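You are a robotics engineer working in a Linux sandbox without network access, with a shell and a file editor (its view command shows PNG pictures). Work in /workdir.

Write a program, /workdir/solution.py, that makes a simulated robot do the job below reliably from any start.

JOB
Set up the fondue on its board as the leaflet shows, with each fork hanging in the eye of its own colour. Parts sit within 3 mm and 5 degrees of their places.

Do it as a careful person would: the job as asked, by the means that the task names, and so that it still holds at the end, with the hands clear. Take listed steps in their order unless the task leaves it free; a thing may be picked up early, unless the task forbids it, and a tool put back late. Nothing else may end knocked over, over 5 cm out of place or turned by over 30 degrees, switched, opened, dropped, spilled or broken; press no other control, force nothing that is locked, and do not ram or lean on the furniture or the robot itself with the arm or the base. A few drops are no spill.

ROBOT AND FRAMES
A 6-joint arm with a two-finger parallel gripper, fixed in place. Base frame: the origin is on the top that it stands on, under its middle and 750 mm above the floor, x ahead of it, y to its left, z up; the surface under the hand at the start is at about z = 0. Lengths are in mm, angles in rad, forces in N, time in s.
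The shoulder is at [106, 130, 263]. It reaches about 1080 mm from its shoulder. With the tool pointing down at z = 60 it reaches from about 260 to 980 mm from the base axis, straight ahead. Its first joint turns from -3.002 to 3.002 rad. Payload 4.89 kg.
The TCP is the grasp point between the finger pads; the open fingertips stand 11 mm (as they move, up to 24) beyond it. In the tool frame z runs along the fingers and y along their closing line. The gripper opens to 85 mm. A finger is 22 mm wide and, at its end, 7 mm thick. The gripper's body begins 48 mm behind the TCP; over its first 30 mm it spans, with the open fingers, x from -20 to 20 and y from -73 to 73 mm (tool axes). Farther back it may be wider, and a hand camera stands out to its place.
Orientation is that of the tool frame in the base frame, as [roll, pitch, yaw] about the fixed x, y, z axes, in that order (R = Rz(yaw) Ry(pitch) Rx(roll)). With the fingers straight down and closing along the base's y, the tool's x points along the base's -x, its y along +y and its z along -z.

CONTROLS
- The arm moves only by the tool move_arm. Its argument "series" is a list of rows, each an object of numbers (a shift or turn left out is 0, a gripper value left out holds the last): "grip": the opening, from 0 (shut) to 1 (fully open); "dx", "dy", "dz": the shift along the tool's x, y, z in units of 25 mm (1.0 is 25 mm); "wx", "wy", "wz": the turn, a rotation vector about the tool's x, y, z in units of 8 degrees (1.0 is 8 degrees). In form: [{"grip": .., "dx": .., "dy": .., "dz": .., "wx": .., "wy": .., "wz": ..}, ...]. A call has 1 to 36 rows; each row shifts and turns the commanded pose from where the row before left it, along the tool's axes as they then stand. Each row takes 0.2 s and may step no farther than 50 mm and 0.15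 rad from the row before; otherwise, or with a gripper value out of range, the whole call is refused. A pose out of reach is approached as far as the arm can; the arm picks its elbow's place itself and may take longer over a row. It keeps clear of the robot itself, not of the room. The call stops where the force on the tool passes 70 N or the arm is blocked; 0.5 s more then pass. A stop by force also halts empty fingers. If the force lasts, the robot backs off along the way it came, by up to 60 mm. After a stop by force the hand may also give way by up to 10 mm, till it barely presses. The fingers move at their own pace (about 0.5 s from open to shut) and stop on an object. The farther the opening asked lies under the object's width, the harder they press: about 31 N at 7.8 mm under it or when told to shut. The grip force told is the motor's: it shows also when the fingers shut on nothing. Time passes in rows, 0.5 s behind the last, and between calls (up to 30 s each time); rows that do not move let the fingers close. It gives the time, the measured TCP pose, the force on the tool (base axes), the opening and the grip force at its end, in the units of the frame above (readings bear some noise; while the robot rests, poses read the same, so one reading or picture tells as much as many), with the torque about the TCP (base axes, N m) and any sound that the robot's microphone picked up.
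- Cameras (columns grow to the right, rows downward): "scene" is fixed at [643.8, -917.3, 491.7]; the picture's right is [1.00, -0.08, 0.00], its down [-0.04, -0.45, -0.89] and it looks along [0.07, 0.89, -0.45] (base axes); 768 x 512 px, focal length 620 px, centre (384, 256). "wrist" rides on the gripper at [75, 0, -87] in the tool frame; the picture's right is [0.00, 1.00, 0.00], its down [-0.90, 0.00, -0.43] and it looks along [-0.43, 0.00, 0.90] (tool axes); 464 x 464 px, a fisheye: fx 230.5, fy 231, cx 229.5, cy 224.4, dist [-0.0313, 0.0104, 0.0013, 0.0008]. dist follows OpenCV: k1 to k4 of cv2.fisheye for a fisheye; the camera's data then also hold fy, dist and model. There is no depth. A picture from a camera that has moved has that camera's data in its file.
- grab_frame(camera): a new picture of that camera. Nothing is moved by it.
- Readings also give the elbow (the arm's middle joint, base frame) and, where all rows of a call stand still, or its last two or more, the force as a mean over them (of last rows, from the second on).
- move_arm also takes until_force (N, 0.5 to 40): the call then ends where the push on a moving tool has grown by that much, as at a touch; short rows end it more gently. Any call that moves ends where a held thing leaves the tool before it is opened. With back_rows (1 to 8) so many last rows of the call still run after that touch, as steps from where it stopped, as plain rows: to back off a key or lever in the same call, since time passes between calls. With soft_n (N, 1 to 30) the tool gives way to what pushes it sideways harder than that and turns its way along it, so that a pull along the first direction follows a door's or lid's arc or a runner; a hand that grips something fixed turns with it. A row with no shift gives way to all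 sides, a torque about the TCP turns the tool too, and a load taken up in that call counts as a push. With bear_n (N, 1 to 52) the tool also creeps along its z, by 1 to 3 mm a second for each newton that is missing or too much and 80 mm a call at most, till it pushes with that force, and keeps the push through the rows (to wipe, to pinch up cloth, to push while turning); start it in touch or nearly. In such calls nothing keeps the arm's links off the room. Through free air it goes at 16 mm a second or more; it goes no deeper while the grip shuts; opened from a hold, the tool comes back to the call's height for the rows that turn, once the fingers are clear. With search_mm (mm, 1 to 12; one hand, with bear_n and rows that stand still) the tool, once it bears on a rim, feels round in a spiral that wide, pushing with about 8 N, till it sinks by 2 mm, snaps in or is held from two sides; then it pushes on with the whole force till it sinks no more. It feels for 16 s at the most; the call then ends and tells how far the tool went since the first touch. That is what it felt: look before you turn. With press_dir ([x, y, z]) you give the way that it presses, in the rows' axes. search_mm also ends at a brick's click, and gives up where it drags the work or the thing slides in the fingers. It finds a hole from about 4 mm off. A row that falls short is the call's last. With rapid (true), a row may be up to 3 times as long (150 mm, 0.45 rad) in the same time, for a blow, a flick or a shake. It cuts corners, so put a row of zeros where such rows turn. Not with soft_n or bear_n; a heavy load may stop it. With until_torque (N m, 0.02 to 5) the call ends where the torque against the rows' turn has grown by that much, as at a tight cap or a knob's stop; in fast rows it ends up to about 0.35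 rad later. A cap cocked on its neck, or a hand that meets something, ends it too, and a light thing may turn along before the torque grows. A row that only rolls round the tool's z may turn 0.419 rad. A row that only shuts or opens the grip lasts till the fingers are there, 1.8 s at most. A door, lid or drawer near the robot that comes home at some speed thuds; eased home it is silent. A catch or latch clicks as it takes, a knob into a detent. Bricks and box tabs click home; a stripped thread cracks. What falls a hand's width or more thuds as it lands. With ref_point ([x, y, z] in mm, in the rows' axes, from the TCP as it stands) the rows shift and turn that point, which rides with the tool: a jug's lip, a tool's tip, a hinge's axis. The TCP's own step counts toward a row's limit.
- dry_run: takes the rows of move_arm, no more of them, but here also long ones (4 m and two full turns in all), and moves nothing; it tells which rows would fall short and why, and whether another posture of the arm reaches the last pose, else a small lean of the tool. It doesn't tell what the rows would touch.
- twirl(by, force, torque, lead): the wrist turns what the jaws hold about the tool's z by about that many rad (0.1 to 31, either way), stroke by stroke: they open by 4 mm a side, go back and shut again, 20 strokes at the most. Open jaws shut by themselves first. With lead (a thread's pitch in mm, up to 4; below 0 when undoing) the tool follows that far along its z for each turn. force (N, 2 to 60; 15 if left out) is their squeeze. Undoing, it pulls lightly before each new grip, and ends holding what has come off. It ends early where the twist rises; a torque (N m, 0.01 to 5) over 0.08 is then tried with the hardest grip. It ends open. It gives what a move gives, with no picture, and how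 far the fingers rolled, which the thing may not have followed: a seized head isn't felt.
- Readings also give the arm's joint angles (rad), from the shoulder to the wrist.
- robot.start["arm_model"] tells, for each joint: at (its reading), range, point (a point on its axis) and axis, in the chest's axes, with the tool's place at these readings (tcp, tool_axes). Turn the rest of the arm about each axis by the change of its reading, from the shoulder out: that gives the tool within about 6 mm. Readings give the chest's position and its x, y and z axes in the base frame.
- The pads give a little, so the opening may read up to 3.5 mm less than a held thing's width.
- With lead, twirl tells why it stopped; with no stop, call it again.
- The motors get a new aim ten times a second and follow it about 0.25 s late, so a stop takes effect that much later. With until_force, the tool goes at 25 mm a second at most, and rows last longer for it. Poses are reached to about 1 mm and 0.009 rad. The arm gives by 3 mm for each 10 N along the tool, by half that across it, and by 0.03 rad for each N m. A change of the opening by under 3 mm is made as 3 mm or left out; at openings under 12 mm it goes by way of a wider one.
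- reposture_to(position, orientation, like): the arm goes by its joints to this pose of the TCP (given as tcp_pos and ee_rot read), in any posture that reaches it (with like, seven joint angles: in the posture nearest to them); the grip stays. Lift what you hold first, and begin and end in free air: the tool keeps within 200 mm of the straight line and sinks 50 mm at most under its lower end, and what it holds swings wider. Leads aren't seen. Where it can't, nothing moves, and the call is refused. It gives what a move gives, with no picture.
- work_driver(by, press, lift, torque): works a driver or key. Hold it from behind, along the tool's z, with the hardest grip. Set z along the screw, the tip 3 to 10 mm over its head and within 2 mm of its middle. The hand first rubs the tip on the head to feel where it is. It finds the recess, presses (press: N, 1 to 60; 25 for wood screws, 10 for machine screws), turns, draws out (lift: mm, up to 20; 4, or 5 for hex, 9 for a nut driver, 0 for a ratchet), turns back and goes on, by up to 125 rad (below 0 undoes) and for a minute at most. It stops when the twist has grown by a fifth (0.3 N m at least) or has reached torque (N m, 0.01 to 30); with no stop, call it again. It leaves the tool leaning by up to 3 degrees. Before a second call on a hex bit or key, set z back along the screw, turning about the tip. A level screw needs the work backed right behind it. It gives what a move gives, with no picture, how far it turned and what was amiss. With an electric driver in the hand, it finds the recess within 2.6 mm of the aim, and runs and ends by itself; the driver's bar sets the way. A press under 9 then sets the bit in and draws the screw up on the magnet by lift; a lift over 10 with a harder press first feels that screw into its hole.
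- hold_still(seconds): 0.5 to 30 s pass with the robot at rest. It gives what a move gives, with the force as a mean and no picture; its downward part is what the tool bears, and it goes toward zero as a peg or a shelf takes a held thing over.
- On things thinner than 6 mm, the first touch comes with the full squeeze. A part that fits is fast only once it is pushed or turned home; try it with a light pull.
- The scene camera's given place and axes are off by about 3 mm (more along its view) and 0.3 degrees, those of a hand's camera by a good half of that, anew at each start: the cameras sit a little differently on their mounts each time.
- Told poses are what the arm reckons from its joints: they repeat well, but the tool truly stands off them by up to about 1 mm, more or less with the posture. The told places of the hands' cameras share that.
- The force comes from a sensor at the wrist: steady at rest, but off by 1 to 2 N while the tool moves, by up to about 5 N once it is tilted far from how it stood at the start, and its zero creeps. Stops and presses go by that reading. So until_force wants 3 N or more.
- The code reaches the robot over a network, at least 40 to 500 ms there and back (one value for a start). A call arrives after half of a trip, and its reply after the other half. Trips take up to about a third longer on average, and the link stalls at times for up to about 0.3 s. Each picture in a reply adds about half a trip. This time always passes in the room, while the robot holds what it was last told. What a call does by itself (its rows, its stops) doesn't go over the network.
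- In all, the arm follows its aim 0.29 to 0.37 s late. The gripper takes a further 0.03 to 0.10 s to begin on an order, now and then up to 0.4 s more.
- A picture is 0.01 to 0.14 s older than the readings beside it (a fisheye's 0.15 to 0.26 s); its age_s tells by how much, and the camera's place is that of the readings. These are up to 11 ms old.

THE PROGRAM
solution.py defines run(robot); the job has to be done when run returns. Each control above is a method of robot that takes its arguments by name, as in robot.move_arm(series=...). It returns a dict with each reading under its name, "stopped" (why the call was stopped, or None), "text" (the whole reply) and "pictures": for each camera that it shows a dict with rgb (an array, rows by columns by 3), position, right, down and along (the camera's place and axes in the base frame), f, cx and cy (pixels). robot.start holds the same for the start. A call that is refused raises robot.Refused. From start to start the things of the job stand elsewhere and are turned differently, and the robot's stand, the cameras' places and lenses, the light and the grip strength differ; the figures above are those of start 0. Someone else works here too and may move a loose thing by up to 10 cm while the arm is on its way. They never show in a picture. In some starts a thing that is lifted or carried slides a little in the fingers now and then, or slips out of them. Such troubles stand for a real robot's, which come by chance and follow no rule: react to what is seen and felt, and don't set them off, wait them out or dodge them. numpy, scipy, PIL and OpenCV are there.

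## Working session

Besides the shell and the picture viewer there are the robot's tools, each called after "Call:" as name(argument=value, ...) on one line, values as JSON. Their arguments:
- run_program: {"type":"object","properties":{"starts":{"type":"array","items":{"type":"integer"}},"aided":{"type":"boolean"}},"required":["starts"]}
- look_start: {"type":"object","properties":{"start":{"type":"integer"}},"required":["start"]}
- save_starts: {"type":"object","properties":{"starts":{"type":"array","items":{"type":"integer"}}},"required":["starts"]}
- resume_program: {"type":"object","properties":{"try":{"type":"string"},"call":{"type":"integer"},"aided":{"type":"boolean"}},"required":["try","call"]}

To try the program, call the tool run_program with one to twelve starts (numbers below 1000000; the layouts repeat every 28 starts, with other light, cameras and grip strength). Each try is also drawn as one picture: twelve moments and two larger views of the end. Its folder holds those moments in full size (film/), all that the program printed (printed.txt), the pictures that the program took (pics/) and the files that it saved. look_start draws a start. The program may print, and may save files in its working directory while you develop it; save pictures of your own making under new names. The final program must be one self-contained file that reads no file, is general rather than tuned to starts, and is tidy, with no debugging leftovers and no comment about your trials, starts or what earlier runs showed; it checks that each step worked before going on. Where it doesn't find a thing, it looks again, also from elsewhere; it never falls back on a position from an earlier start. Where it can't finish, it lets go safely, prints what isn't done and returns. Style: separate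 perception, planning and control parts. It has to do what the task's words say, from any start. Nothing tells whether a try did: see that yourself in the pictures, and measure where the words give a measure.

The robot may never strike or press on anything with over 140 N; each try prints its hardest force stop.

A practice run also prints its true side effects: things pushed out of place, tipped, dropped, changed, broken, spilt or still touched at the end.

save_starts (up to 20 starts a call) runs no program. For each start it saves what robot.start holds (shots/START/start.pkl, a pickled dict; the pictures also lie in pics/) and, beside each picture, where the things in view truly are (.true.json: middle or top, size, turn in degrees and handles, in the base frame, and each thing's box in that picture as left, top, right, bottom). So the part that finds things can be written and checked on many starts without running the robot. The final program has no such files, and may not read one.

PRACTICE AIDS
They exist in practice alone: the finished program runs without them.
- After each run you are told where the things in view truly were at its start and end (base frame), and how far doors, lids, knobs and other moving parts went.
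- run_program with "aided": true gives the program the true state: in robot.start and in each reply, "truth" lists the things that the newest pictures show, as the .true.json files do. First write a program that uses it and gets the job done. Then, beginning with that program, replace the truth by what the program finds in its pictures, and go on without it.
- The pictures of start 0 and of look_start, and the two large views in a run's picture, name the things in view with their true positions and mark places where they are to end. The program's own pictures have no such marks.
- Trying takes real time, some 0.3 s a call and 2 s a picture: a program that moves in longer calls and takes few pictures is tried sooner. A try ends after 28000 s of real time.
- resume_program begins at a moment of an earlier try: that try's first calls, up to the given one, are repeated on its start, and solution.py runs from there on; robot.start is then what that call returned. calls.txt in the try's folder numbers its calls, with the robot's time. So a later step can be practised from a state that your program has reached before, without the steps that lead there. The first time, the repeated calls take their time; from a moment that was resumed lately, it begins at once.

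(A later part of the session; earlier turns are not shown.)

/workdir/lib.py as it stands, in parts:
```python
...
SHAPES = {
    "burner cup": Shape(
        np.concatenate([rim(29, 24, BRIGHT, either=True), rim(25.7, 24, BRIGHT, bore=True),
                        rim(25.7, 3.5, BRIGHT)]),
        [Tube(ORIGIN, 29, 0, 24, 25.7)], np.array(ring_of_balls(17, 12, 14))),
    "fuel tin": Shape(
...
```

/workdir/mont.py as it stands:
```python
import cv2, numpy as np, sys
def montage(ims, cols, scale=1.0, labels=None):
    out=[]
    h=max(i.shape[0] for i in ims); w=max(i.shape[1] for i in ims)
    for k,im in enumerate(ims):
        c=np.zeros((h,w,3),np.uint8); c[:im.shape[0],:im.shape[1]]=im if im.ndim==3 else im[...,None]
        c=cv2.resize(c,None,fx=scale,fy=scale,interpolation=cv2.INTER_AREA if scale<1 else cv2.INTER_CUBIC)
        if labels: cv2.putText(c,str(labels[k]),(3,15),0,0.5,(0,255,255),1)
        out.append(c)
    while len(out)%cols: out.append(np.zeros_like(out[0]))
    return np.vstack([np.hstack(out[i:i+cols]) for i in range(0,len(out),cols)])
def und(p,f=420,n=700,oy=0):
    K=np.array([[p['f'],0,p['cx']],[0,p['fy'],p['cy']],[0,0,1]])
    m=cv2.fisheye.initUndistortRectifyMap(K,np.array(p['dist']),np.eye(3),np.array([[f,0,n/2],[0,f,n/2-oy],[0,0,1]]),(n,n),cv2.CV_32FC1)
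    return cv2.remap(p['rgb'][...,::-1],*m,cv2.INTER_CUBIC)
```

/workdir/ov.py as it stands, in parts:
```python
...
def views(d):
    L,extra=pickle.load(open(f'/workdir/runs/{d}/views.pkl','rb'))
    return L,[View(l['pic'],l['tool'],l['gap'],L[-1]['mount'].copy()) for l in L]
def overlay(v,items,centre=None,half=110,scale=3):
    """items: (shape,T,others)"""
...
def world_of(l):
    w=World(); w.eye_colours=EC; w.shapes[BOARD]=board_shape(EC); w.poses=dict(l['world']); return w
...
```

Call:
run_program(starts=[47,57,59,60,61,63,64,65], aided=true)

```text
start 47: the program ran to its end; ended at 995 s after 555 calls; force stops 0; side effects: none; picture: runs/016_start47/film.png
truly, at the start (base frame, mm): fondue board middle [486.0, -430.0, 68.0], turned -12.0 degrees; burner cup middle [964.0, -511.0, 12.0], turned 93.0 degrees; fuel tin middle [364.0, -628.0, 20.0], turned 45.0 degrees; flame ring middle [452.0, -628.0, 8.0], turned 103.0 degrees; snuffer middle [568.0, -623.0, 16.0], turned 10.0 degrees; iron stand middle [762.0, -612.0, 43.0], turned 45.0 degrees; fondue pot middle [806.0, -421.0, 36.0], turned 87.0 degrees; pot lid middle [210.0, -339.0, 20.0], turned -19.0 degrees; fondue fork middle [149.0, -615.0, 20.0], turned -80.0 degrees; fondue fork middle [143.0, -580.0, 20.0], turned -80.0 degrees; fondue fork middle [137.0, -544.0, 20.0], turned -80.0 degrees; fondue fork middle [131.0, -509.0, 20.0], turned -80.0 degrees; leaflet middle [597.0, -145.0, 133.0], turned 1.0 degrees
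truly, at the end (base frame, mm): fondue board middle [486.0, -430.0, 68.0], turned -12.0 degrees; burner cup middle [428.0, -418.0, 30.0], turned 135.0 degrees; fuel tin middle [428.0, -418.0, 42.0], turned 63.0 degrees; flame ring middle [427.0, -418.0, 58.0], turned 105.0 degrees; snuffer middle [527.0, -490.0, 34.0], turned 38.0 degrees; iron stand middle [427.0, -418.0, 61.0], turned -11.0 degrees; fondue pot middle [421.0, -448.0, 133.0], turned -14.0 degrees; pot lid middle [428.0, -418.0, 182.0], turned 7.0 degrees; fondue fork middle [605.0, -435.0, 113.0], turned -18.0 degrees; fondue fork middle [590.0, -509.0, 113.0], turned 139.0 degrees; fondue fork middle [613.0, -398.0, 113.0], turned -51.0 degrees; fondue fork middle [598.0, -472.0, 113.0], turned 21.0 degrees; leaflet middle [600.0, -143.0, 133.0], turned 0.0 degrees
23 burner cup: stopped in row 23: the held thing left the tool; the commanded pose is now the measured one | 65 fondue pot: it is not where it was | 114 blue fork: no free spot to set it down

start 57: the program ran to its end; ended at 729 s after 507 calls; force stops 0; side effects: none; picture: runs/016_start57/film.png
truly, at the start (base frame, mm): fondue board middle [609.0, -158.0, 68.0], turned 180.0 degrees; burner cup middle [1057.0, -243.0, 12.0], turned -158.0 degrees; fuel tin middle [478.0, -321.0, 20.0], turned 165.0 degrees; flame ring middle [577.0, -311.0, 8.0], turned -17.0 degrees; snuffer middle [731.0, -304.0, 16.0], turned -33.0 degrees; iron stand middle [869.0, -280.0, 43.0], turned 54.0 degrees; fondue pot middle [944.0, -82.0, 36.0], turned 98.0 degrees; pot lid middle [314.0, -83.0, 20.0], turned 3.0 degrees; fondue fork middle [238.0, -329.0, 20.0], turned -78.0 degrees; fondue fork middle [231.0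, -294.0, 20.0], turned -78.0 degrees; fondue fork middle [223.0, -259.0, 20.0], turned -78.0 degrees; fondue fork middle [216.0, -223.0, 20.0], turned -78.0 degrees; leaflet middle [677.0, 176.0, 133.0], turned -7.0 degrees
truly, at the end (base frame, mm): fondue board middle [609.0, -158.0, 68.0], turned 180.0 degrees; burner cup middle [669.0, -159.0, 30.0], turned -93.0 degrees; fuel tin middle [669.0, -159.0, 42.0], turned -166.0 degrees; flame ring middle [669.0, -158.0, 58.0], turned 12.0 degrees; snuffer middle [557.0, -108.0, 34.0], turned -107.0 degrees; iron stand middle [670.0, -159.0, 61.0], turned 59.0 degrees; fondue pot middle [670.0, -129.0, 133.0], turned 180.0 degrees; pot lid middle [669.0, -158.0, 182.0], turned 3.0 degrees; fondue fork middle [491.0, -176.0, 113.0], turned 91.0 degrees; fondue fork middle [491.0, -100.0, 113.0], turned -6.0 degrees; fondue fork middle [491.0, -214.0, 113.0], turned 115.0 degrees; fondue fork middle [491.0, -139.0, 113.0], turned 145.0 degrees; fork rest middle [225.0, -277.0, 12.0], turned -168.0 degrees

start 59: the program ran to its end; ended at 826 s after 578 calls; force stops 0; side effects: none; picture: runs/016_start59/film.png
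truly, at the start (base frame, mm): fondue board middle [552.0, -159.0, 68.0], turned -5.0 degrees; burner cup middle [961.0, -313.0, 12.0], turned -127.0 degrees; fuel tin middle [453.0, -335.0, 20.0], turned -137.0 degrees; flame ring middle [595.0, -348.0, 8.0], turned -13.0 degrees; snuffer middle [329.0, -335.0, 16.0], turned -5.0 degrees; iron stand middle [778.0, -351.0, 43.0], turned 82.0 degrees; fondue pot middle [854.0, -162.0, 36.0], turned 102.0 degrees; pot lid middle [248.0, -133.0, 20.0], turned 26.0 degrees; fondue fork middle [184.0, -384.0, 20.0], turned -91.0 degrees; fondue fork middle [184.0, -348.0, 20.0], turned -91.0 degrees; fondue fork middle [185.0, -312.0, 20.0], turned -91.0 degrees; fondue fork middle [185.0, -276.0, 20.0], turned -91.0 degrees; fork rest middle [182.0, -330.0, 12.0], turned 179.0 degrees
truly, at the end (base frame, mm): fondue board middle [552.0, -159.0, 68.0], turned -5.0 degrees; burner cup middle [493.0, -155.0, 30.0], turned -139.0 degrees; fuel tin middle [492.0, -155.0, 42.0], turned -118.0 degrees; flame ring middle [492.0, -155.0, 58.0], turned 3.0 degrees; snuffer middle [601.0, -214.0, 34.0], turned 15.0 degrees; iron stand middle [492.0, -155.0, 61.0], turned 116.0 degrees; fondue pot middle [489.0, -184.0, 133.0], turned -5.0 degrees; pot lid middle [491.0, -154.0, 182.0], turned 28.0 degrees; fondue fork middle [671.0, -150.0, 113.0], turned 51.0 degrees; fondue fork middle [665.0, -226.0, 113.0], turned 10.0 degrees; fondue fork middle [674.0, -112.0, 113.0], turned 69.0 degrees; fondue fork middle [668.0, -188.0, 113.0], turned 63.0 degrees; leaflet middle [651.0, 122.0, 133.0], turned 9.0 degrees
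42 snuffer: it does not go into its seat | 53 snuffer: it does not go into its seat | 78 pot lid: stopped in row 5: the held thing left the tool; the commanded pose is now the measured one

start 60: the program ran to its end; ended at 682 s after 476 calls; force stops 0; side effects: none; picture: runs/016_start60/film.png
truly, at the start (base frame, mm): fondue board middle [650.0, -3.0, 68.0], turned 45.0 degrees; burner cup middle [1082.0, 228.0, 12.0], turned 76.0 degrees; fuel tin middle [696.0, -189.0, 20.0], turned 40.0 degrees; flame ring middle [785.0, -100.0, 8.0], turned 73.0 degrees; snuffer middle [836.0, -40.0, 16.0], turned 137.0 degrees; iron stand middle [954.0, 113.0, 43.0], turned -31.0 degrees; fondue pot middle [833.0, 280.0, 36.0], turned 152.0 degrees; pot lid middle [380.0, -127.0, 20.0], turned 45.0 degrees; fondue fork middle [522.0, -292.0, 20.0], turned -47.0 degrees; fondue fork middle [497.0, -265.0, 20.0], turned -47.0 degrees; fondue fork middle [473.0, -239.0, 20.0], turned -47.0 degrees; fondue fork middle [448.0, -212.0, 20.0], turned -47.0 degrees; fork rest middle [484.0, -253.0, 12.0], turned -137.0 degrees
truly, at the end (base frame, mm): fondue board middle [650.0, -3.0, 68.0], turned 45.0 degrees; burner cup middle [609.0, -45.0, 30.0], turned 143.0 degrees; fuel tin middle [608.0, -45.0, 42.0], turned 48.0 degrees; flame ring middle [608.0, -45.0, 58.0], turned 70.0 degrees; snuffer middle [723.0, -1.0, 34.0], turned 173.0 degrees; iron stand middle [608.0, -44.0, 61.0], turned -75.0 degrees; fondue pot middle [629.0, -66.0, 133.0], turned 44.0 degrees; pot lid middle [608.0, -45.0, 182.0], turned 67.0 degrees; fondue fork middle [721.0, 94.0, 113.0], turned 89.0 degrees; fondue fork middle [774.0, 40.0, 113.0], turned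 78.0 degrees; fondue fork middle [693.0, 121.0, 113.0], turned 102.0 degrees; fondue fork middle [747.0, 67.0, 113.0], turned 87.0 degrees; leaflet middle [548.0, 366.0, 133.0], turned 34.0 degrees; fork rest middle [484.0, -254.0, 12.0], turned -138.0 degrees
17 burner cup: stopped in row 27: the held thing left the tool; the commanded pose is now the measured one | 42 snuffer: stopped in row 36: the force on the tool changed by as much as was asked; the commanded pose now lies on the row's line, as far along as the tool got | 60 iron stand: it does not go into its seat

start 61: the program ran to its end; ended at 837 s after 483 calls; force stops 0; side effects: none; picture: runs/016_start61/film.png
truly, at the start (base frame, mm): fondue board middle [497.0, -220.0, 68.0], turned 4.0 degrees; burner cup middle [830.0, -404.0, 12.0], turned 153.0 degrees; fuel tin middle [373.0, -395.0, 20.0], turned -34.0 degrees; flame ring middle [461.0, -393.0, 8.0], turned 86.0 degrees; snuffer middle [560.0, -407.0, 16.0], turned -81.0 degrees; iron stand middle [695.0, -436.0, 43.0], turned -174.0 degrees; fondue pot middle [804.0, -195.0, 36.0], turned -90.0 degrees; pot lid middle [226.0, -200.0, 20.0], turned 1.0 degrees; fondue fork middle [127.0, -437.0, 20.0], turned -104.0 degrees; fondue fork middle [136.0, -402.0, 20.0], turned -104.0 degrees; fondue fork middle [145.0, -367.0, 20.0], turned -104.0 degrees; fondue fork middle [154.0, -332.0, 20.0], turned -104.0 degrees; fork rest middle [139.0, -384.0, 12.0], turned 166.0 degrees
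truly, at the end (base frame, mm): fondue board middle [497.0, -220.0, 68.0], turned 4.0 degrees; burner cup middle [437.0, -225.0, 30.0], turned 141.0 degrees; fuel tin middle [437.0, -225.0, 42.0], turned -18.0 degrees; flame ring middle [437.0, -225.0, 58.0], turned 97.0 degrees; snuffer middle [552.0, -267.0, 34.0], turned -38.0 degrees; iron stand middle [437.0, -224.0, 61.0], turned 123.0 degrees; fondue pot middle [440.0, -255.0, 133.0], turned 4.0 degrees; pot lid middle [436.0, -224.0, 182.0], turned 23.0 degrees; fondue fork middle [613.0, -193.0, 113.0], turned 50.0 degrees; fondue fork middle [618.0, -269.0, 113.0], turned 51.0 degrees; fondue fork middle [611.0, -156.0, 113.0], turned 68.0 degrees; fondue fork middle [616.0, -232.0, 113.0], turned 2.0 degrees; leaflet middle [532.0, 48.0, 133.0], turned 0.0 degrees
80 yellow fork: it is not where it was

start 63: the program ran to its end; ended at 664 s after 442 calls; force stops 0; side effects: none; picture: runs/016_start63/film.png
truly, at the start (base frame, mm): fondue board middle [645.0, 69.0, 68.0], turned 49.0 degrees; burner cup middle [1077.0, 217.0, 12.0], turned 160.0 degrees; fuel tin middle [668.0, -142.0, 20.0], turned -106.0 degrees; flame ring middle [754.0, -44.0, 8.0], turned 41.0 degrees; snuffer middle [838.0, 57.0, 16.0], turned 16.0 degrees; iron stand middle [931.0, 139.0, 43.0], turned -138.0 degrees; fondue pot middle [861.0, 306.0, 36.0], turned 131.0 degrees; pot lid middle [430.0, -131.0, 20.0], turned 49.0 degrees; fondue fork middle [573.0, -324.0, 20.0], turned -54.0 degrees; fondue fork middle [552.0, -295.0, 20.0], turned -54.0 degrees; fondue fork middle [531.0, -266.0, 20.0], turned -54.0 degrees; fondue fork middle [510.0, -237.0, 20.0], turned -54.0 degrees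; leaflet middle [572.0, 342.0, 133.0], turned 40.0 degrees
truly, at the end (base frame, mm): fondue board middle [702.0, 93.0, 68.0], turned 49.0 degrees; burner cup middle [663.0, 47.0, 30.0], turned 70.0 degrees; fuel tin middle [663.0, 47.0, 42.0], turned -88.0 degrees; flame ring middle [663.0, 47.0, 58.0], turned 48.0 degrees; snuffer middle [774.0, 98.0, 34.0], turned 45.0 degrees; iron stand middle [662.0, 47.0, 61.0], turned 169.0 degrees; fondue pot middle [685.0, 28.0, 133.0], turned 49.0 degrees; pot lid middle [661.0, 48.0, 182.0], turned 89.0 degrees; fondue fork middle [765.0, 194.0, 113.0], turned 106.0 degrees; fondue fork middle [822.0, 144.0, 113.0], turned 24.0 degrees; fondue fork middle [736.0, 219.0, 113.0], turned 125.0 degrees; fondue fork middle [794.0, 169.0, 113.0], turned 86.0 degrees; leaflet middle [571.0, 344.0, 133.0], turned 39.0 degrees
58 fondue pot: stopped in row 6: the held thing left the tool; the commanded pose is now the measured one

start 64: the program ran to its end; ended at 884 s after 544 calls; force stops 0; side effects: none; picture: runs/016_start64/film.png
truly, at the start (base frame, mm): fondue board middle [492.0, -157.0, 68.0], turned -8.0 degrees; burner cup middle [873.0, -319.0, 12.0], turned 155.0 degrees; fuel tin middle [356.0, -395.0, 20.0], turned 80.0 degrees; flame ring middle [455.0, -388.0, 8.0], turned -85.0 degrees; snuffer middle [525.0, -315.0, 16.0], turned 72.0 degrees; iron stand middle [706.0, -363.0, 43.0], turned -2.0 degrees; fondue pot middle [815.0, -141.0, 36.0], turned 84.0 degrees; pot lid middle [222.0, -135.0, 20.0], turned -79.0 degrees; fondue fork middle [221.0, -397.0, 20.0], turned -89.0 degrees; fondue fork middle [221.0, -361.0, 20.0], turned -89.0 degrees; fondue fork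 middle [220.0, -325.0, 20.0], turned -89.0 degrees; fondue fork middle [220.0, -289.0, 20.0], turned -89.0 degrees; fork rest middle [219.0, -343.0, 12.0], turned -179.0 degrees
truly, at the end (base frame, mm): fondue board middle [549.0, -183.0, 68.0], turned -8.0 degrees; burner cup middle [491.0, -175.0, 30.0], turned 146.0 degrees; fuel tin middle [491.0, -175.0, 42.0], turned 116.0 degrees; flame ring middle [490.0, -174.0, 58.0], turned -62.0 degrees; snuffer middle [594.0, -239.0, 34.0], turned 83.0 degrees; iron stand middle [490.0, -173.0, 61.0], turned -8.0 degrees; fondue pot middle [485.0, -205.0, 133.0], turned -9.0 degrees; pot lid middle [490.0, -174.0, 182.0], turned -70.0 degrees; fondue fork middle [669.0, -181.0, 113.0], turned 9.0 degrees; fondue fork middle [658.0, -256.0, 113.0], turned 2.0 degrees; fondue fork middle [674.0, -143.0, 113.0], turned 62.0 degrees; fondue fork middle [663.0, -218.0, 113.0], turned 8.0 degrees; leaflet middle [678.0, 112.0, 133.0], turned -2.0 degrees
30 fuel tin: stopped in row 5: the held thing left the tool; the commanded pose is now the measured one | 41 flame ring: stopped in row 5: the held thing left the tool; the commanded pose is now the measured one

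start 65: the program ran to its end; ended at 1045 s after 663 calls; force stops 0; side effects: fondue fork red is still touched; picture: runs/016_start65/film.png
truly, at the start (base frame, mm): fondue board middle [469.0, -410.0, 68.0], turned 171.0 degrees; burner cup middle [956.0, -527.0, 12.0], turned 92.0 degrees; fuel tin middle [566.0, -624.0, 20.0], turned -138.0 degrees; flame ring middle [435.0, -621.0, 8.0], turned 161.0 degrees; snuffer middle [308.0, -572.0, 16.0], turned 113.0 degrees; iron stand middle [792.0, -586.0, 43.0], turned 10.0 degrees; fondue pot middle [801.0, -403.0, 36.0], turned 96.0 degrees; pot lid middle [197.0, -338.0, 20.0], turned 26.0 degrees; fondue fork middle [139.0, -605.0, 20.0], turned -78.0 degrees; fondue fork middle [131.0, -570.0, 20.0], turned -78.0 degrees; fondue fork middle [123.0, -535.0, 20.0], turned -78.0 degrees; fondue fork middle [116.0, -500.0, 20.0], turned -78.0 degrees; fork rest middle [125.0, -553.0, 12.0], turned -168.0 degrees
truly, at the end (base frame, mm): fondue board middle [469.0, -410.0, 68.0], turned 171.0 degrees; burner cup middle [529.0, -420.0, 30.0], turned 143.0 degrees; fuel tin middle [528.0, -420.0, 42.0], turned -130.0 degrees; flame ring middle [528.0, -420.0, 58.0], turned -179.0 degrees; snuffer middle [426.0, -353.0, 34.0], turned 98.0 degrees; iron stand middle [527.0, -419.0, 61.0], turned 50.0 degrees; fondue pot middle [532.0, -391.0, 133.0], turned 171.0 degrees; pot lid middle [528.0, -420.0, 182.0], turned 66.0 degrees; fondue fork middle [139.0, -605.0, 20.0], turned -78.0 degrees; fondue fork middle [365.0, -317.0, 267.0], turned -6.0 degrees; fondue fork middle [123.0, -535.0, 20.0], turned -78.0 degrees; fondue fork middle [116.0, -500.0, 20.0], turned -78.0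 degrees; leaflet middle [615.0, -119.0, 133.0], turned -11.0 degrees
Not done: the red fork can't be brought to its place
79 red fork: it does not go into its seat | 90 red fork: it does not go into its seat | 101 red fork: it does not go into its seat | 112 red fork: it does not go into its seat | 123 red fork: it does not go into its seat | 134 red fork: it does not go into its seat | 145 red fork: it does not go into its seat | 156 red fork: it does not go into its seat
```

```bash
cd /workdir; e(){ awk -v a=$2 -v b=$3 '$1>=a && $1<=b' runs/$1/events.txt | cut -c1-110; echo; }; s(){ awk -v a=$2 -v b=$3 '$1>=a && $1<=b' runs/$1/sends.txt | cut -c1-150; echo; }; e 016_start65 68 80; s 016_start65 73 76; e 016_start59 35 43;  s 016_start59 37 39
```

```text
68 409s watch_load red fork  err 0.2,-0.9,0.3 tilt 90
69 418s watch_load red fork  err -0.3,-1.1,-0.2 tilt 90
69 418s lower red fork 0.3 err -0.3,-1.1,-0.2 tilt 90
70 424s fit red fork 0.64/78 err 0.6,0.8,0.0 tilt 90
70 424s fit red fork 0.64/78 err 0.6,0.8,0.0 tilt 90
70 432s approach  red fork cost 1.5 lean 45 w 14 seat
71 433s fit red fork 0.73/110 err 0.7,0.1,0.0 tilt 90
71 433s fit red fork 0.73/110 err 0.7,0.1,0.0 tilt 90
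72 436s fit red fork 0.69/206 err 0.1,-0.2,0.0 tilt 90
72 436s fit red fork 0.71/96 err 0.1,-0.2,0.0 tilt 90
73 444s watch_load red fork  err 0.0,-0.2,0.6 tilt 90
74 455s watch_load red fork  err -0.3,-0.0,-0.2 tilt 0
74 455s fit fondue board 0.75/400 err 0.1,0.8,0.8 tilt 0
74 455s board_is_there fondue board True 0.71/690 err -0.0,0.2,0.8 tilt 0
75 458s watch_load red fork  err -0.2,0.1,-0.1 tilt 0
75 458s fit fondue board 0.73/413 err -0.0,0.7,0.8 tilt 0
75 458s board_is_there fondue board True 0.70/711 err -0.0,0.2,0.8 tilt 0
76 468s watch_load red fork  SLIDE 15.8 err -0.2,-1.9,15.0 tilt 3
76 468s lower red fork -14.8 err -0.2,-1.9,15.0 tilt 3
77 474s watch_load red fork  err 0.2,-0.7,16.0 tilt 2
77 474s fit fondue board 0.74/394 err 0.1,0.9,0.8 tilt 0
77 474s board_is_there fondue board True 0.71/682 err -0.0,0.2,0.8 tilt 0
78 477s watch_load red fork  SLIDE 17.3 err 2.7,15.9,15.8 tilt 2
78 477s fit fondue board 0.76/401 err -0.1,0.9,0.8 tilt 0
78 477s board_is_there fondue board True 0.72/691 err -0.0,0.2,0.8 tilt 0
79 486s watch_load red fork  err 2.4,16.5,15.8 tilt 2
79 486s lower red fork 94.4 err 2.4,16.5,15.8 tilt 2
79 488s TROUBLE red fork: it does not go into its seat
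80 506s watch_load red fork  err -15.8,2.4,16.3 tilt 88
80 506s lower red fork -10.3 err -15.8,2.4,16.3 tilt 88

73 453.8 n34 p[ 364.4 -315.1  305.3] off[-0.8 -0.4  0.5] 0.2 f[-1.1  0.2  0.8] t[0.03, -0.13, 0.13] gap 14.0 27.8 
74 456.9 n3 p[ 365.8 -314.8  289. ] off[ 0.6 -0.1  0.2] 0.3 f[-1.2  0.4  0.9] t[0.02, -0.12, 0.14] gap 14.0 27.3 
75 459.7 n2 p[ 364.8 -314.9  283.4] off[-0.4 -0.2 -0.4] 0.3 f[-1.   0.2  1. ] t[0.04, -0.11, 0.12] gap 14.0 27.7 
75 466.8 n33 p[ 365.6 -313.1  167.8] off[ 0.4  1.6 11. ] 0.3 f[-1.6  0.   1.3] t[-0.02, -0.2, 0.19] gap 14.0 27.5 stopped in row 32: the force on the 
76 472.5 n17 p[ 364.1 -314.3  319.9] off[-1.1  0.4 -0.7] 0.3 f[-1.6  0.5  0.3] t[-0.07, -0.16, 0.15] gap 14.0 28.5 

35 200s fit snuffer 0.56/128 err 1.0,-2.5,0.5 tilt 0
35 200s fit snuffer 0.54/63 err 1.0,-2.5,0.5 tilt 0
36 208s watch_load snuffer  SLIDE 1.5 err 1.5,-2.8,1.2 tilt 0
37 212s watch_load snuffer  err 2.4,-2.3,1.1 tilt 1
37 212s fit fondue board 0.95/286 err 0.5,-0.2,-0.5 tilt 0
37 212s board_is_there fondue board True 0.92/414 err 0.6,-0.3,-0.5 tilt 0
38 215s watch_load snuffer  err 3.0,-2.0,2.1 tilt 0
38 215s fit fondue board 0.93/218 err 0.2,-0.1,-0.5 tilt 0
38 215s board_is_there fondue board True 0.89/331 err 0.6,-0.3,-0.5 tilt 0
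39 221s watch_load snuffer  SLIDE 9.8 err 2.9,-1.4,11.6 tilt 0
39 221s lower snuffer -7.1 err 2.9,-1.4,11.6 tilt 0
40 224s watch_load snuffer  SLIDE 24.8 err 2.7,-2.0,35.5 tilt 0
40 224s fit fondue board 0.95/299 err 0.4,-0.4,-0.5 tilt 0
40 224s board_is_there fondue board True 0.94/428 err 0.6,-0.3,-0.5 tilt 0
41 226s watch_load snuffer  err 2.4,-2.5,35.8 tilt 1
41 226s fit fondue board 0.95/295 err 0.4,-0.3,-0.4 tilt 0
41 226s board_is_there fondue board True 0.94/423 err 0.6,-0.3,-0.5 tilt 0
42 235s watch_load snuffer  err 2.8,-2.2,35.9 tilt 0
42 235s lower snuffer -10.4 err 2.8,-2.2,35.9 tilt 0
42 238s TROUBLE snuffer: it does not go into its seat
43 248s watch_load snuffer  err 0.7,-2.3,36.1 tilt 0
43 248s lower snuffer -10.6 err 0.7,-2.3,36.1 tilt 0

37 214.3 n4 p[ 599.3 -213.    79.4] off[-0.1 -0.1  0.2] 0.3 f[ 0.3 -0.2  0.1] t[0.03, 0.01, 0.01] gap 17.6 29.7 
38 216.8 n2 p[ 599.2 -213.    74.2] off[-0.2 -0.1  0. ] 0.5 f[ 0.3 -0.3  0.4] t[0.04, 0.01, 0.0] gap 17.6 29.7 
38 219.7 n18 p[ 599.3 -212.6   62.7] off[-0.1  0.3 12.5] 0.2 f[-0.6  0.7 -0.2] t[0.12, 0.16, 0.0] gap 17.6 29.7 stopped in row 11: the force on the to
39 223.0 n7 p[ 599.4 -213.   114.7] off[ 0.  -0.1 -0.2] 0.2 f[ 0.2 -0.4 -0.9] t[0.06, 0.01, -0.02] gap 17.6 29.5 
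```

```bash
cd /workdir; python ov.py 016_start59 70 34:snuffer 35:snuffer 36 37 38 39; cp v/a.png v/b.png; python ov.py 016_start65 110 73 74 75 76 77 78; python -c "
import cv2,numpy as np
a=cv2.imread('v/b.png');b=cv2.imread('v/a.png');cv2.imwrite('v/b.png',cv2.resize(a,None,fx=.85,fy=.85));cv2.imwrite('v/a.png',cv2.resize(b,None,fx=.85,fy=.85))"
```

```text
(no output)
```

View /workdir/v/b.png

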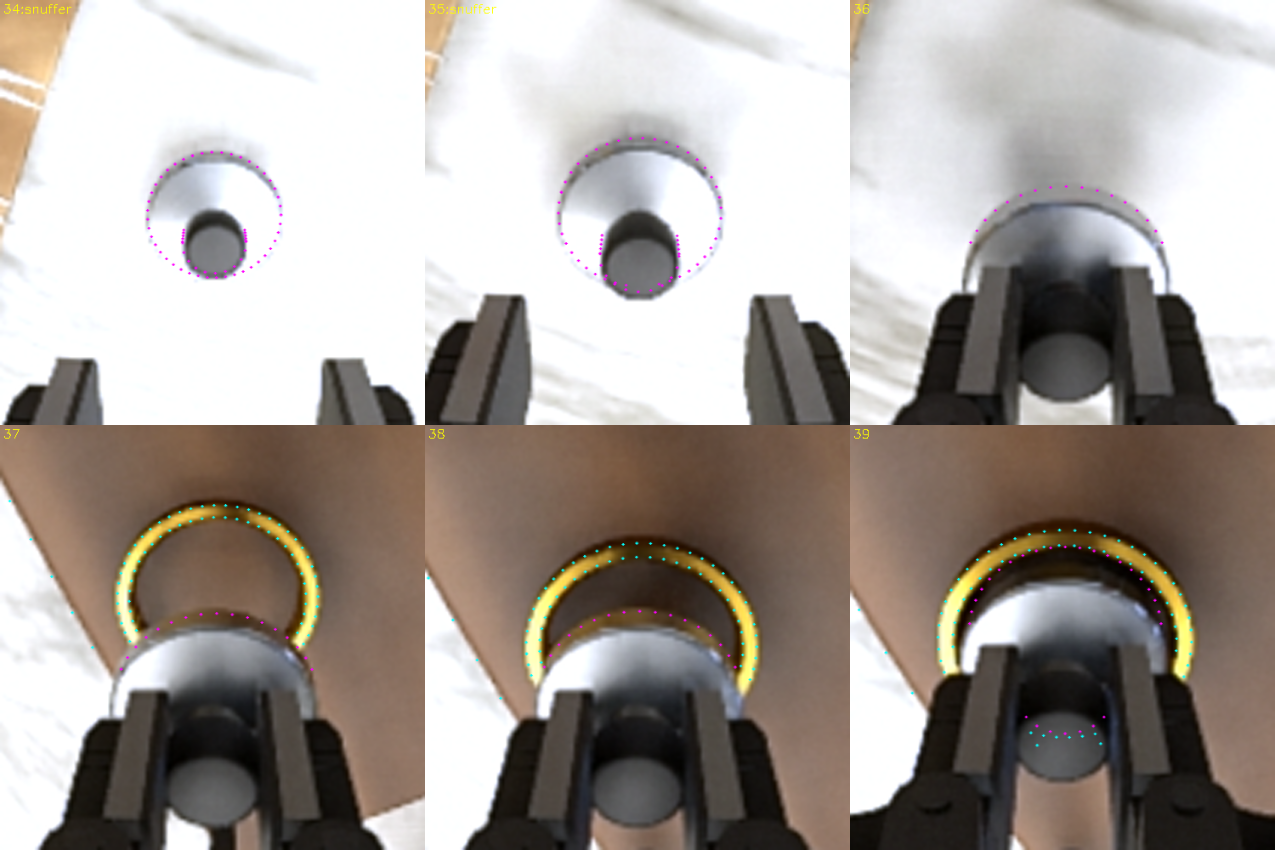

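View /workdir/v/a.png

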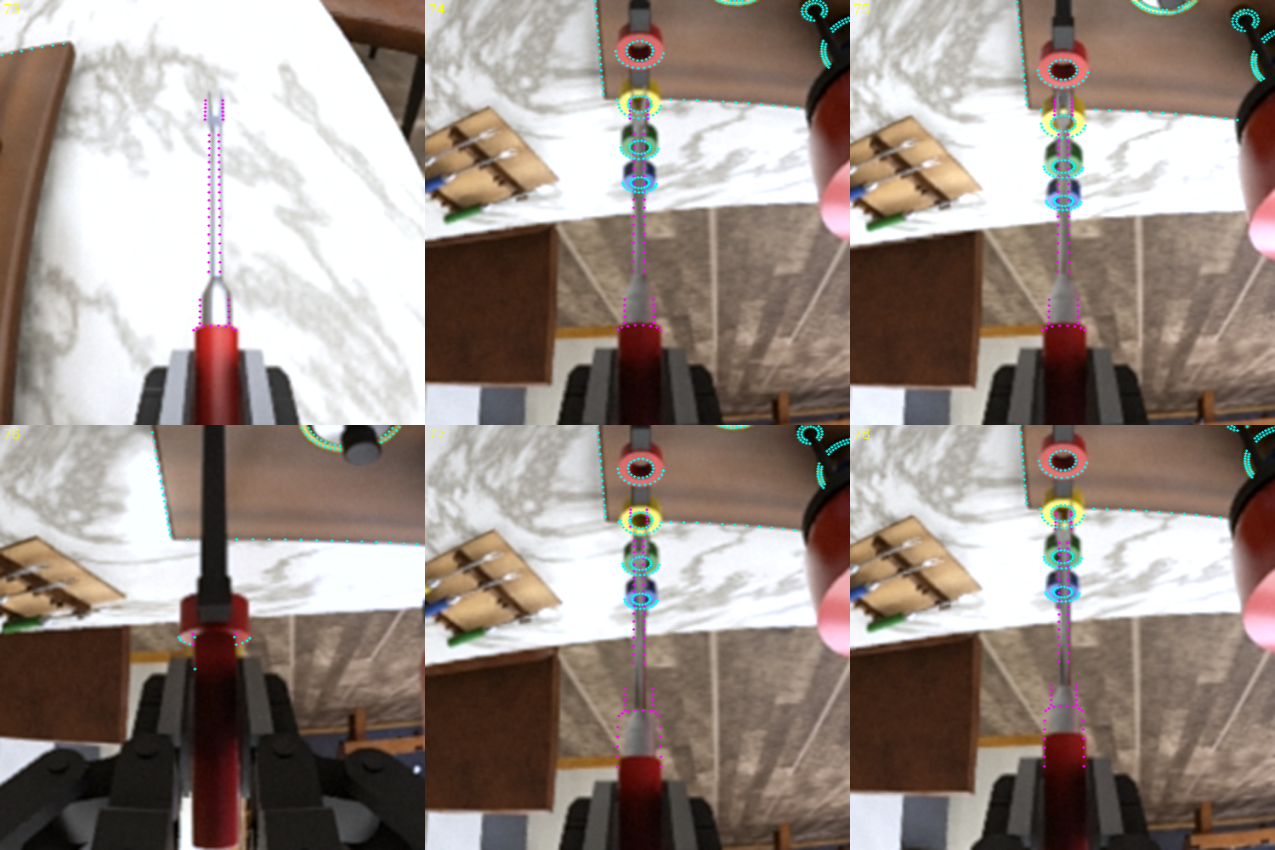

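```bash
cd /workdir; cat > ev.sh <<'E'
awk -v a=$2 -v b=$3 '$1>=a && $1<=b' runs/$1/events.txt | grep -v "fit fondue board" | cut -c1-110; echo
E
cat > se.sh <<'E'
awk -v a=$2 -v b=$3 '$1>=a && $1<=b' runs/$1/sends.txt | sed 's/ t\[[^]]*\]//; s/  */ /g' | cut -c1-125; echo
E
sh ev.sh 016_start60 16 21; sh ev.sh 016_start60 41 43; sh se.sh 016_start60 42 42;  sh ev.sh 016_start60 52 61; sh ev.sh 016_start47 112 116; cat runs/01[56]*/events.txt | grep SLIDE | cut -c1-90
```

```text
16 98s fit burner cup 0.61/270 err 1.3,-1.1,0.1 tilt 0
16 98s fit burner cup 0.63/124 err 1.3,-1.1,0.1 tilt 0
17 106s watch_load burner cup  SLIDE 3.0 err -0.3,-0.2,0.8 tilt 29
17 113s STOP stopped in row 27: the held thing left the tool; the commanded pose is now the measured one at [5
17 113s TROUBLE burner cup: stopped in row 27: the held thing left the tool; the commanded pose is now the mea
19 125s search burner cup  err 1.5,0.3,0.1 tilt 0
19 125s recover burner cup  err 1.5,0.3,0.1 tilt 0
19 129s approach  burner cup cost 0.0 lean 0 w 58 seat
20 130s fit burner cup 0.71/152 err 1.5,-0.1,0.1 tilt 0
20 130s fit burner cup 0.71/152 err 1.5,-0.1,0.1 tilt 0
21 133s fit burner cup 0.75/304 err 1.4,-0.1,-0.0 tilt 0
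21 133s fit burner cup 0.77/152 err 1.4,-0.1,-0.0 tilt 0

41 234s fit snuffer 0.70/64 err -0.8,0.0,0.5 tilt 0
41 234s fit snuffer 0.70/64 err -0.8,0.0,0.5 tilt 0
42 237s fit snuffer 0.74/126 err -0.6,-0.1,0.6 tilt 0
42 237s fit snuffer 0.72/62 err -0.6,-0.1,0.6 tilt 0
42 245s TROUBLE snuffer: stopped in row 36: the force on the tool changed by as much as was asked; the command

42 245.4 n36 p[836.6 -39.4 48.8] off[-0.1 0.3 2.4] 1.2 f[0.4 0.1 0. ] gap 40.0 0.1 stopped in row 36: the force on the tool c
42 249.1 n5 p[837.2 -39.1 90.8] off[-0.2 0.7 -0.9] 0.2 f[ 0.4 -0.3 -0.4] gap 40.0 0.1 
42 252.6 n13 p[806.2 -58.7 178.6] off[-0.3 -0. 0.5] 0.4 f[ 0.3 -0.2 -0.3] gap 85.2 0.0 

52 300s fit iron stand 0.85/193 err -0.2,0.3,0.2 tilt 0
52 300s fit iron stand 0.85/193 err -0.2,0.3,0.2 tilt 0
53 302s fit iron stand 0.79/363 err -0.2,0.2,0.4 tilt 0
53 302s fit iron stand 0.72/170 err -0.2,0.2,0.4 tilt 0
54 310s watch_load iron stand  err 0.1,-0.7,0.8 tilt 0
55 320s watch_load iron stand  SLIDE 7.5 err -0.3,0.6,3.2 tilt 1
55 320s board_is_there fondue board True 0.81/173 err -0.4,-0.9,0.6 tilt 0
56 324s watch_load iron stand  err -0.3,1.4,3.6 tilt 1
56 324s board_is_there fondue board True 0.89/173 err -0.4,-0.9,0.6 tilt 0
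57 333s watch_load iron stand  err -0.6,1.5,3.7 tilt 1
57 333s lower iron stand 5.4 err -0.6,1.5,3.7 tilt 1
58 337s watch_load iron stand  err -0.6,0.8,3.1 tilt 1
58 337s board_is_there fondue board True 0.80/187 err -0.4,-0.9,0.6 tilt 0
59 340s watch_load iron stand  err -0.8,0.6,3.6 tilt 1
59 340s board_is_there fondue board True 0.91/171 err -0.4,-0.9,0.6 tilt 0
60 346s watch_load iron stand  err -0.1,1.5,3.4 tilt 1
60 346s lower iron stand 5.7 err -0.1,1.5,3.4 tilt 1
60 349s TROUBLE iron stand: it does not go into its seat
61 360s watch_load iron stand  err -1.2,0.4,2.5 tilt 0
61 360s lower iron stand -2.5 err -1.2,0.4,2.5 tilt 0

112 855s fit blue fork 0.59/69 err 3.8,0.5,0.0 tilt 90
112 855s fit blue fork 0.59/69 err 3.8,0.5,0.0 tilt 90
113 859s fit blue fork 0.56/128 err 3.5,0.4,0.0 tilt 90
113 859s fit blue fork 0.51/58 err 3.5,0.4,0.0 tilt 90
114 871s watch_load blue fork  SLIDE 9.0 err 3.4,0.8,9.3 tilt 90
114 871s no route
114 871s TROUBLE blue fork: no free spot to set it down
115 888s watch_load blue fork  err 3.8,1.0,9.1 tilt 90
115 888s lower blue fork -9.1 err 3.8,1.0,9.1 tilt 90
116 894s fit blue fork 0.46/74 err 3.3,1.7,0.0 tilt 90
116 894s fit blue fork 0.46/74 err 3.3,1.7,0.0 tilt 90
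116 898s recover blue fork  err 3.3,1.7,0.0 tilt 90
116 902s approach  blue fork cost 0.5 lean 35 w 14 spot [ 275. -325.]

17 115s watch_load burner cup  SLIDE 3.7 err -0.8,-0.1,1.9 tilt 29
25 160s watch_load fuel tin  SLIDE 5.3 err -0.7,-0.2,0.2 tilt 0
71 441s watch_load red fork  SLIDE 21.7 err 4.0,-0.6,22.0 tilt 90
17 107s watch_load burner cup  SLIDE 2.3 err 0.3,-0.9,0.5 tilt 28
43 253s watch_load snuffer  SLIDE 3.0 err -1.4,-0.8,2.6 tilt 0
19 116s watch_load burner cup  SLIDE 3.0 err 0.2,0.2,1.0 tilt 28
55 317s watch_load fondue pot  SLIDE 3.0 err -0.8,0.4,2.1 tilt 1
69 398s watch_load red fork  SLIDE 1.5 err -0.9,-0.2,0.8 tilt 0
83 500s watch_load green fork  SLIDE 3.0 err -0.8,0.3,1.9 tilt 1
90 549s watch_load blue fork  SLIDE 2.3 err -0.7,0.8,1.3 tilt 0
23 200s watch_load burner cup  SLIDE 3.8 err -0.8,-0.3,1.8 tilt 29
114 871s watch_load blue fork  SLIDE 9.0 err 3.4,0.8,9.3 tilt 90
127 988s watch_load blue fork  SLIDE 19.5 err 16.2,8.9,-0.6 tilt 0
92 557s watch_load yellow fork  SLIDE 12.7 err -14.0,-6.5,-0.6 tilt 3
36 208s watch_load snuffer  SLIDE 1.5 err 1.5,-2.8,1.2 tilt 0
39 221s watch_load snuffer  SLIDE 9.8 err 2.9,-1.4,11.6 tilt 0
40 224s watch_load snuffer  SLIDE 24.8 err 2.7,-2.0,35.5 tilt 0
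48 271s watch_load snuffer  SLIDE 3.0 err 2.7,-2.0,3.2 tilt 0
50 282s watch_load snuffer  SLIDE 9.0 err 3.3,-1.3,12.4 tilt 0
51 286s watch_load snuffer  SLIDE 24.0 err 3.1,-2.1,36.4 tilt 0
84 470s watch_load pot lid  SLIDE 3.8 err -0.3,-0.6,-1.6 tilt 1
17 106s watch_load burner cup  SLIDE 3.0 err -0.3,-0.2,0.8 tilt 29
55 320s watch_load iron stand  SLIDE 7.5 err -0.3,0.6,3.2 tilt 1
73 424s watch_load fondue pot  SLIDE 5.3 err -0.5,-0.2,-0.0 tilt 1
20 154s watch_load burner cup  SLIDE 2.2 err 1.6,-1.0,2.5 tilt 4
39 269s watch_load snuffer  SLIDE 3.0 err 0.7,-0.7,2.6 tilt 1
23 143s watch_load burner cup  SLIDE 6.0 err -0.6,0.2,4.1 tilt 29
58 346s watch_load fondue pot  SLIDE 1.5 err 0.9,1.2,1.5 tilt 1
65 399s watch_load fondue pot  SLIDE 2.3 err -0.1,0.7,2.0 tilt 1
23 159s watch_load burner cup  SLIDE 2.2 err 0.8,-0.4,2.2 tilt 0
36 240s watch_load fuel tin  SLIDE 3.0 err 1.2,-0.4,0.5 tilt 0
69 438s watch_load fondue pot  SLIDE 1.5 err 0.2,-1.0,1.2 tilt 1
76 468s watch_load red fork  SLIDE 15.8 err -0.2,-1.9,15.0 tilt 3
78 477s watch_load red fork  SLIDE 17.3 err 2.7,15.9,15.8 tilt 2
84 526s watch_load red fork  SLIDE 15.0 err -15.6,2.1,14.9 tilt 90
95 603s watch_load red fork  SLIDE 12.8 err -15.0,1.1,12.3 tilt 90
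98 627s watch_load red fork  SLIDE 3.8 err 2.7,16.4,15.0 tilt 0
100 634s watch_load red fork  SLIDE 8.2 err 4.0,24.6,15.0 tilt 0
102 663s watch_load red fork  SLIDE 18.0 err -15.7,1.7,42.8 tilt 91
106 684s watch_load red fork  SLIDE 14.3 err -15.7,1.1,14.4 tilt 90
113 741s watch_load red fork  SLIDE 25.5 err -15.1,1.6,39.8 tilt 91
117 760s watch_load red fork  SLIDE 14.3 err -16.7,1.1,13.7 tilt 90
122 791s watch_load red fork  SLIDE 8.2 err 3.7,22.3,15.8 tilt 1
133 876s watch_load red fork  SLIDE 14.3 err 2.9,14.3,10.5 tilt 1
134 885s watch_load red fork  SLIDE 2.3 err 3.1,16.4,10.4 tilt 0
139 926s watch_load red fork  SLIDE 25.5 err -8.3,0.4,25.1 tilt 90
153 1024s watch_load red fork  SLIDE 15.8 err 0.3,0.8,15.6 tilt 1
154 1030s watch_load red fork  SLIDE 5.3 err 1.1,5.4,16.2 tilt 1
155 1033s watch_load red fork  SLIDE 11.3 err 2.5,16.7,15.8 tilt 0
```

```bash
cd /workdir; awk '$1>=40 && $1<=46' runs/016_start60/sends.txt | cut -c1-135; sh ev.sh 016_start60 40 46 | grep appr; grep -n " 24[0-9]\.\| 23[7-9]\." runs/016_start60/calls.txt | cut -c1-200; cat > t22.py <<'E'
from ov import *
L,V=views('016_start60')
ims=[overlay(V[i],[(SHAPES['snuffer'],world_of(L[i]).poses['snuffer'],[])],half=232,scale=1.3) for i in (42,46)]
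L,V=views('016_start59')
ims+=[overlay(V[i],[(SHAPES['snuffer'],world_of(L[i]).poses['snuffer'],[])],half=232,scale=1.3) for i in (36,24)]
cv2.imwrite('v/a.png',montage(ims,2,1.0,['']*4))
E
python t22.py
```

```text
40 232.7 n8 p[836.2 -39.4 124.3] off[0.5 0.6 0.1] 0.5 f[-0.2  0.   0.4] t[0.01, -0.03, 0.02] gap 40.0 0.1 
41 235.9 n6 p[837.3 -39.   81.7] off[0.5 1.  0.5] 0.2 f[-0.3 -0.3  0.7] t[0.03, -0.03, 0.03] gap 40.0 0.1 
42 245.4 n36 p[836.6 -39.4  48.8] off[-0.1  0.3  2.4] 1.2 f[0.4 0.1 0. ] t[-0.01, 0.07, 0.01] gap 40.0 0.1 stopped in row 36: the force
42 249.1 n5 p[837.2 -39.1  90.8] off[-0.2  0.7 -0.9] 0.2 f[ 0.4 -0.3 -0.4] t[0.04, 0.04, -0.01] gap 40.0 0.1 
42 252.6 n13 p[806.2 -58.7 178.6] off[-0.3 -0.   0.5] 0.4 f[ 0.3 -0.2 -0.3] t[0.02, 0.06, 0.0] gap 85.2 0.0 
43 256.9 n11 p[809.2 -18.2 177.6] off[ 0.6 -0.2 -0.5] 0.2 f[ 0.3 -0.3  0.2] t[0.04, 0.03, -0.01] gap 85.2 0.0 
44 261.2 n6 p[835.  -40.4 124.7] off[ 0.1 -0.3  0.5] 0.2 f[-0.2  0.2  0.3] t[-0.03, -0.02, 0.01] gap 40.0 0.1 
45 264.1 n4 p[833.7 -40.   81.1] off[-0.6  0.4 -0.1] 0.2 f[ 0.5 -0.3  0.7] t[0.03, 0.07, 0.03] gap 40.0 0.0 
46 270.9 n24 p[836.2 -40.8  38.2] off[ 0.1 -0.9 -0.9] 0.2 f[-0.2  0.   0.8] t[-0.02, -0.03, 0.01] gap 40.0 0.0 
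46 272.1 n2 p[836.3 -39.8  39. ] off[ 0.2  0.1 -0.1] 0.5 f[-0.6  0.   0.7] t[-0.03, -0.08, 0.01] gap 40.0 0.1 
46 273.6 n3 p[836.3 -39.8  39. ] off[0. 0. 0.] 0.0 f[-0.5 -0.1  0.6] t[0.03, -0.06, 0.0] gap 17.5 39.8 
46 275.4 n5 p[835.8 -39.6  69.5] off[-0.5  0.2  0.5] 0.0 f[ 0.3  0.3 -0.4] t[-0.06, 0.05, 0.0] gap 17.5 39.8 
40 233s approach  snuffer cost 0.1 lean 0 w 18 seat
44 261s approach  snuffer cost 0.1 lean 0 w 18 seat
177:177 237.1 s hold_still
178:178 237.2 s grab_frame
179:179 245.4 s move_arm
180:180 246.6 s hold_still
181:181 249.1 s move_arm
182:182 249.2 s dry_run
```

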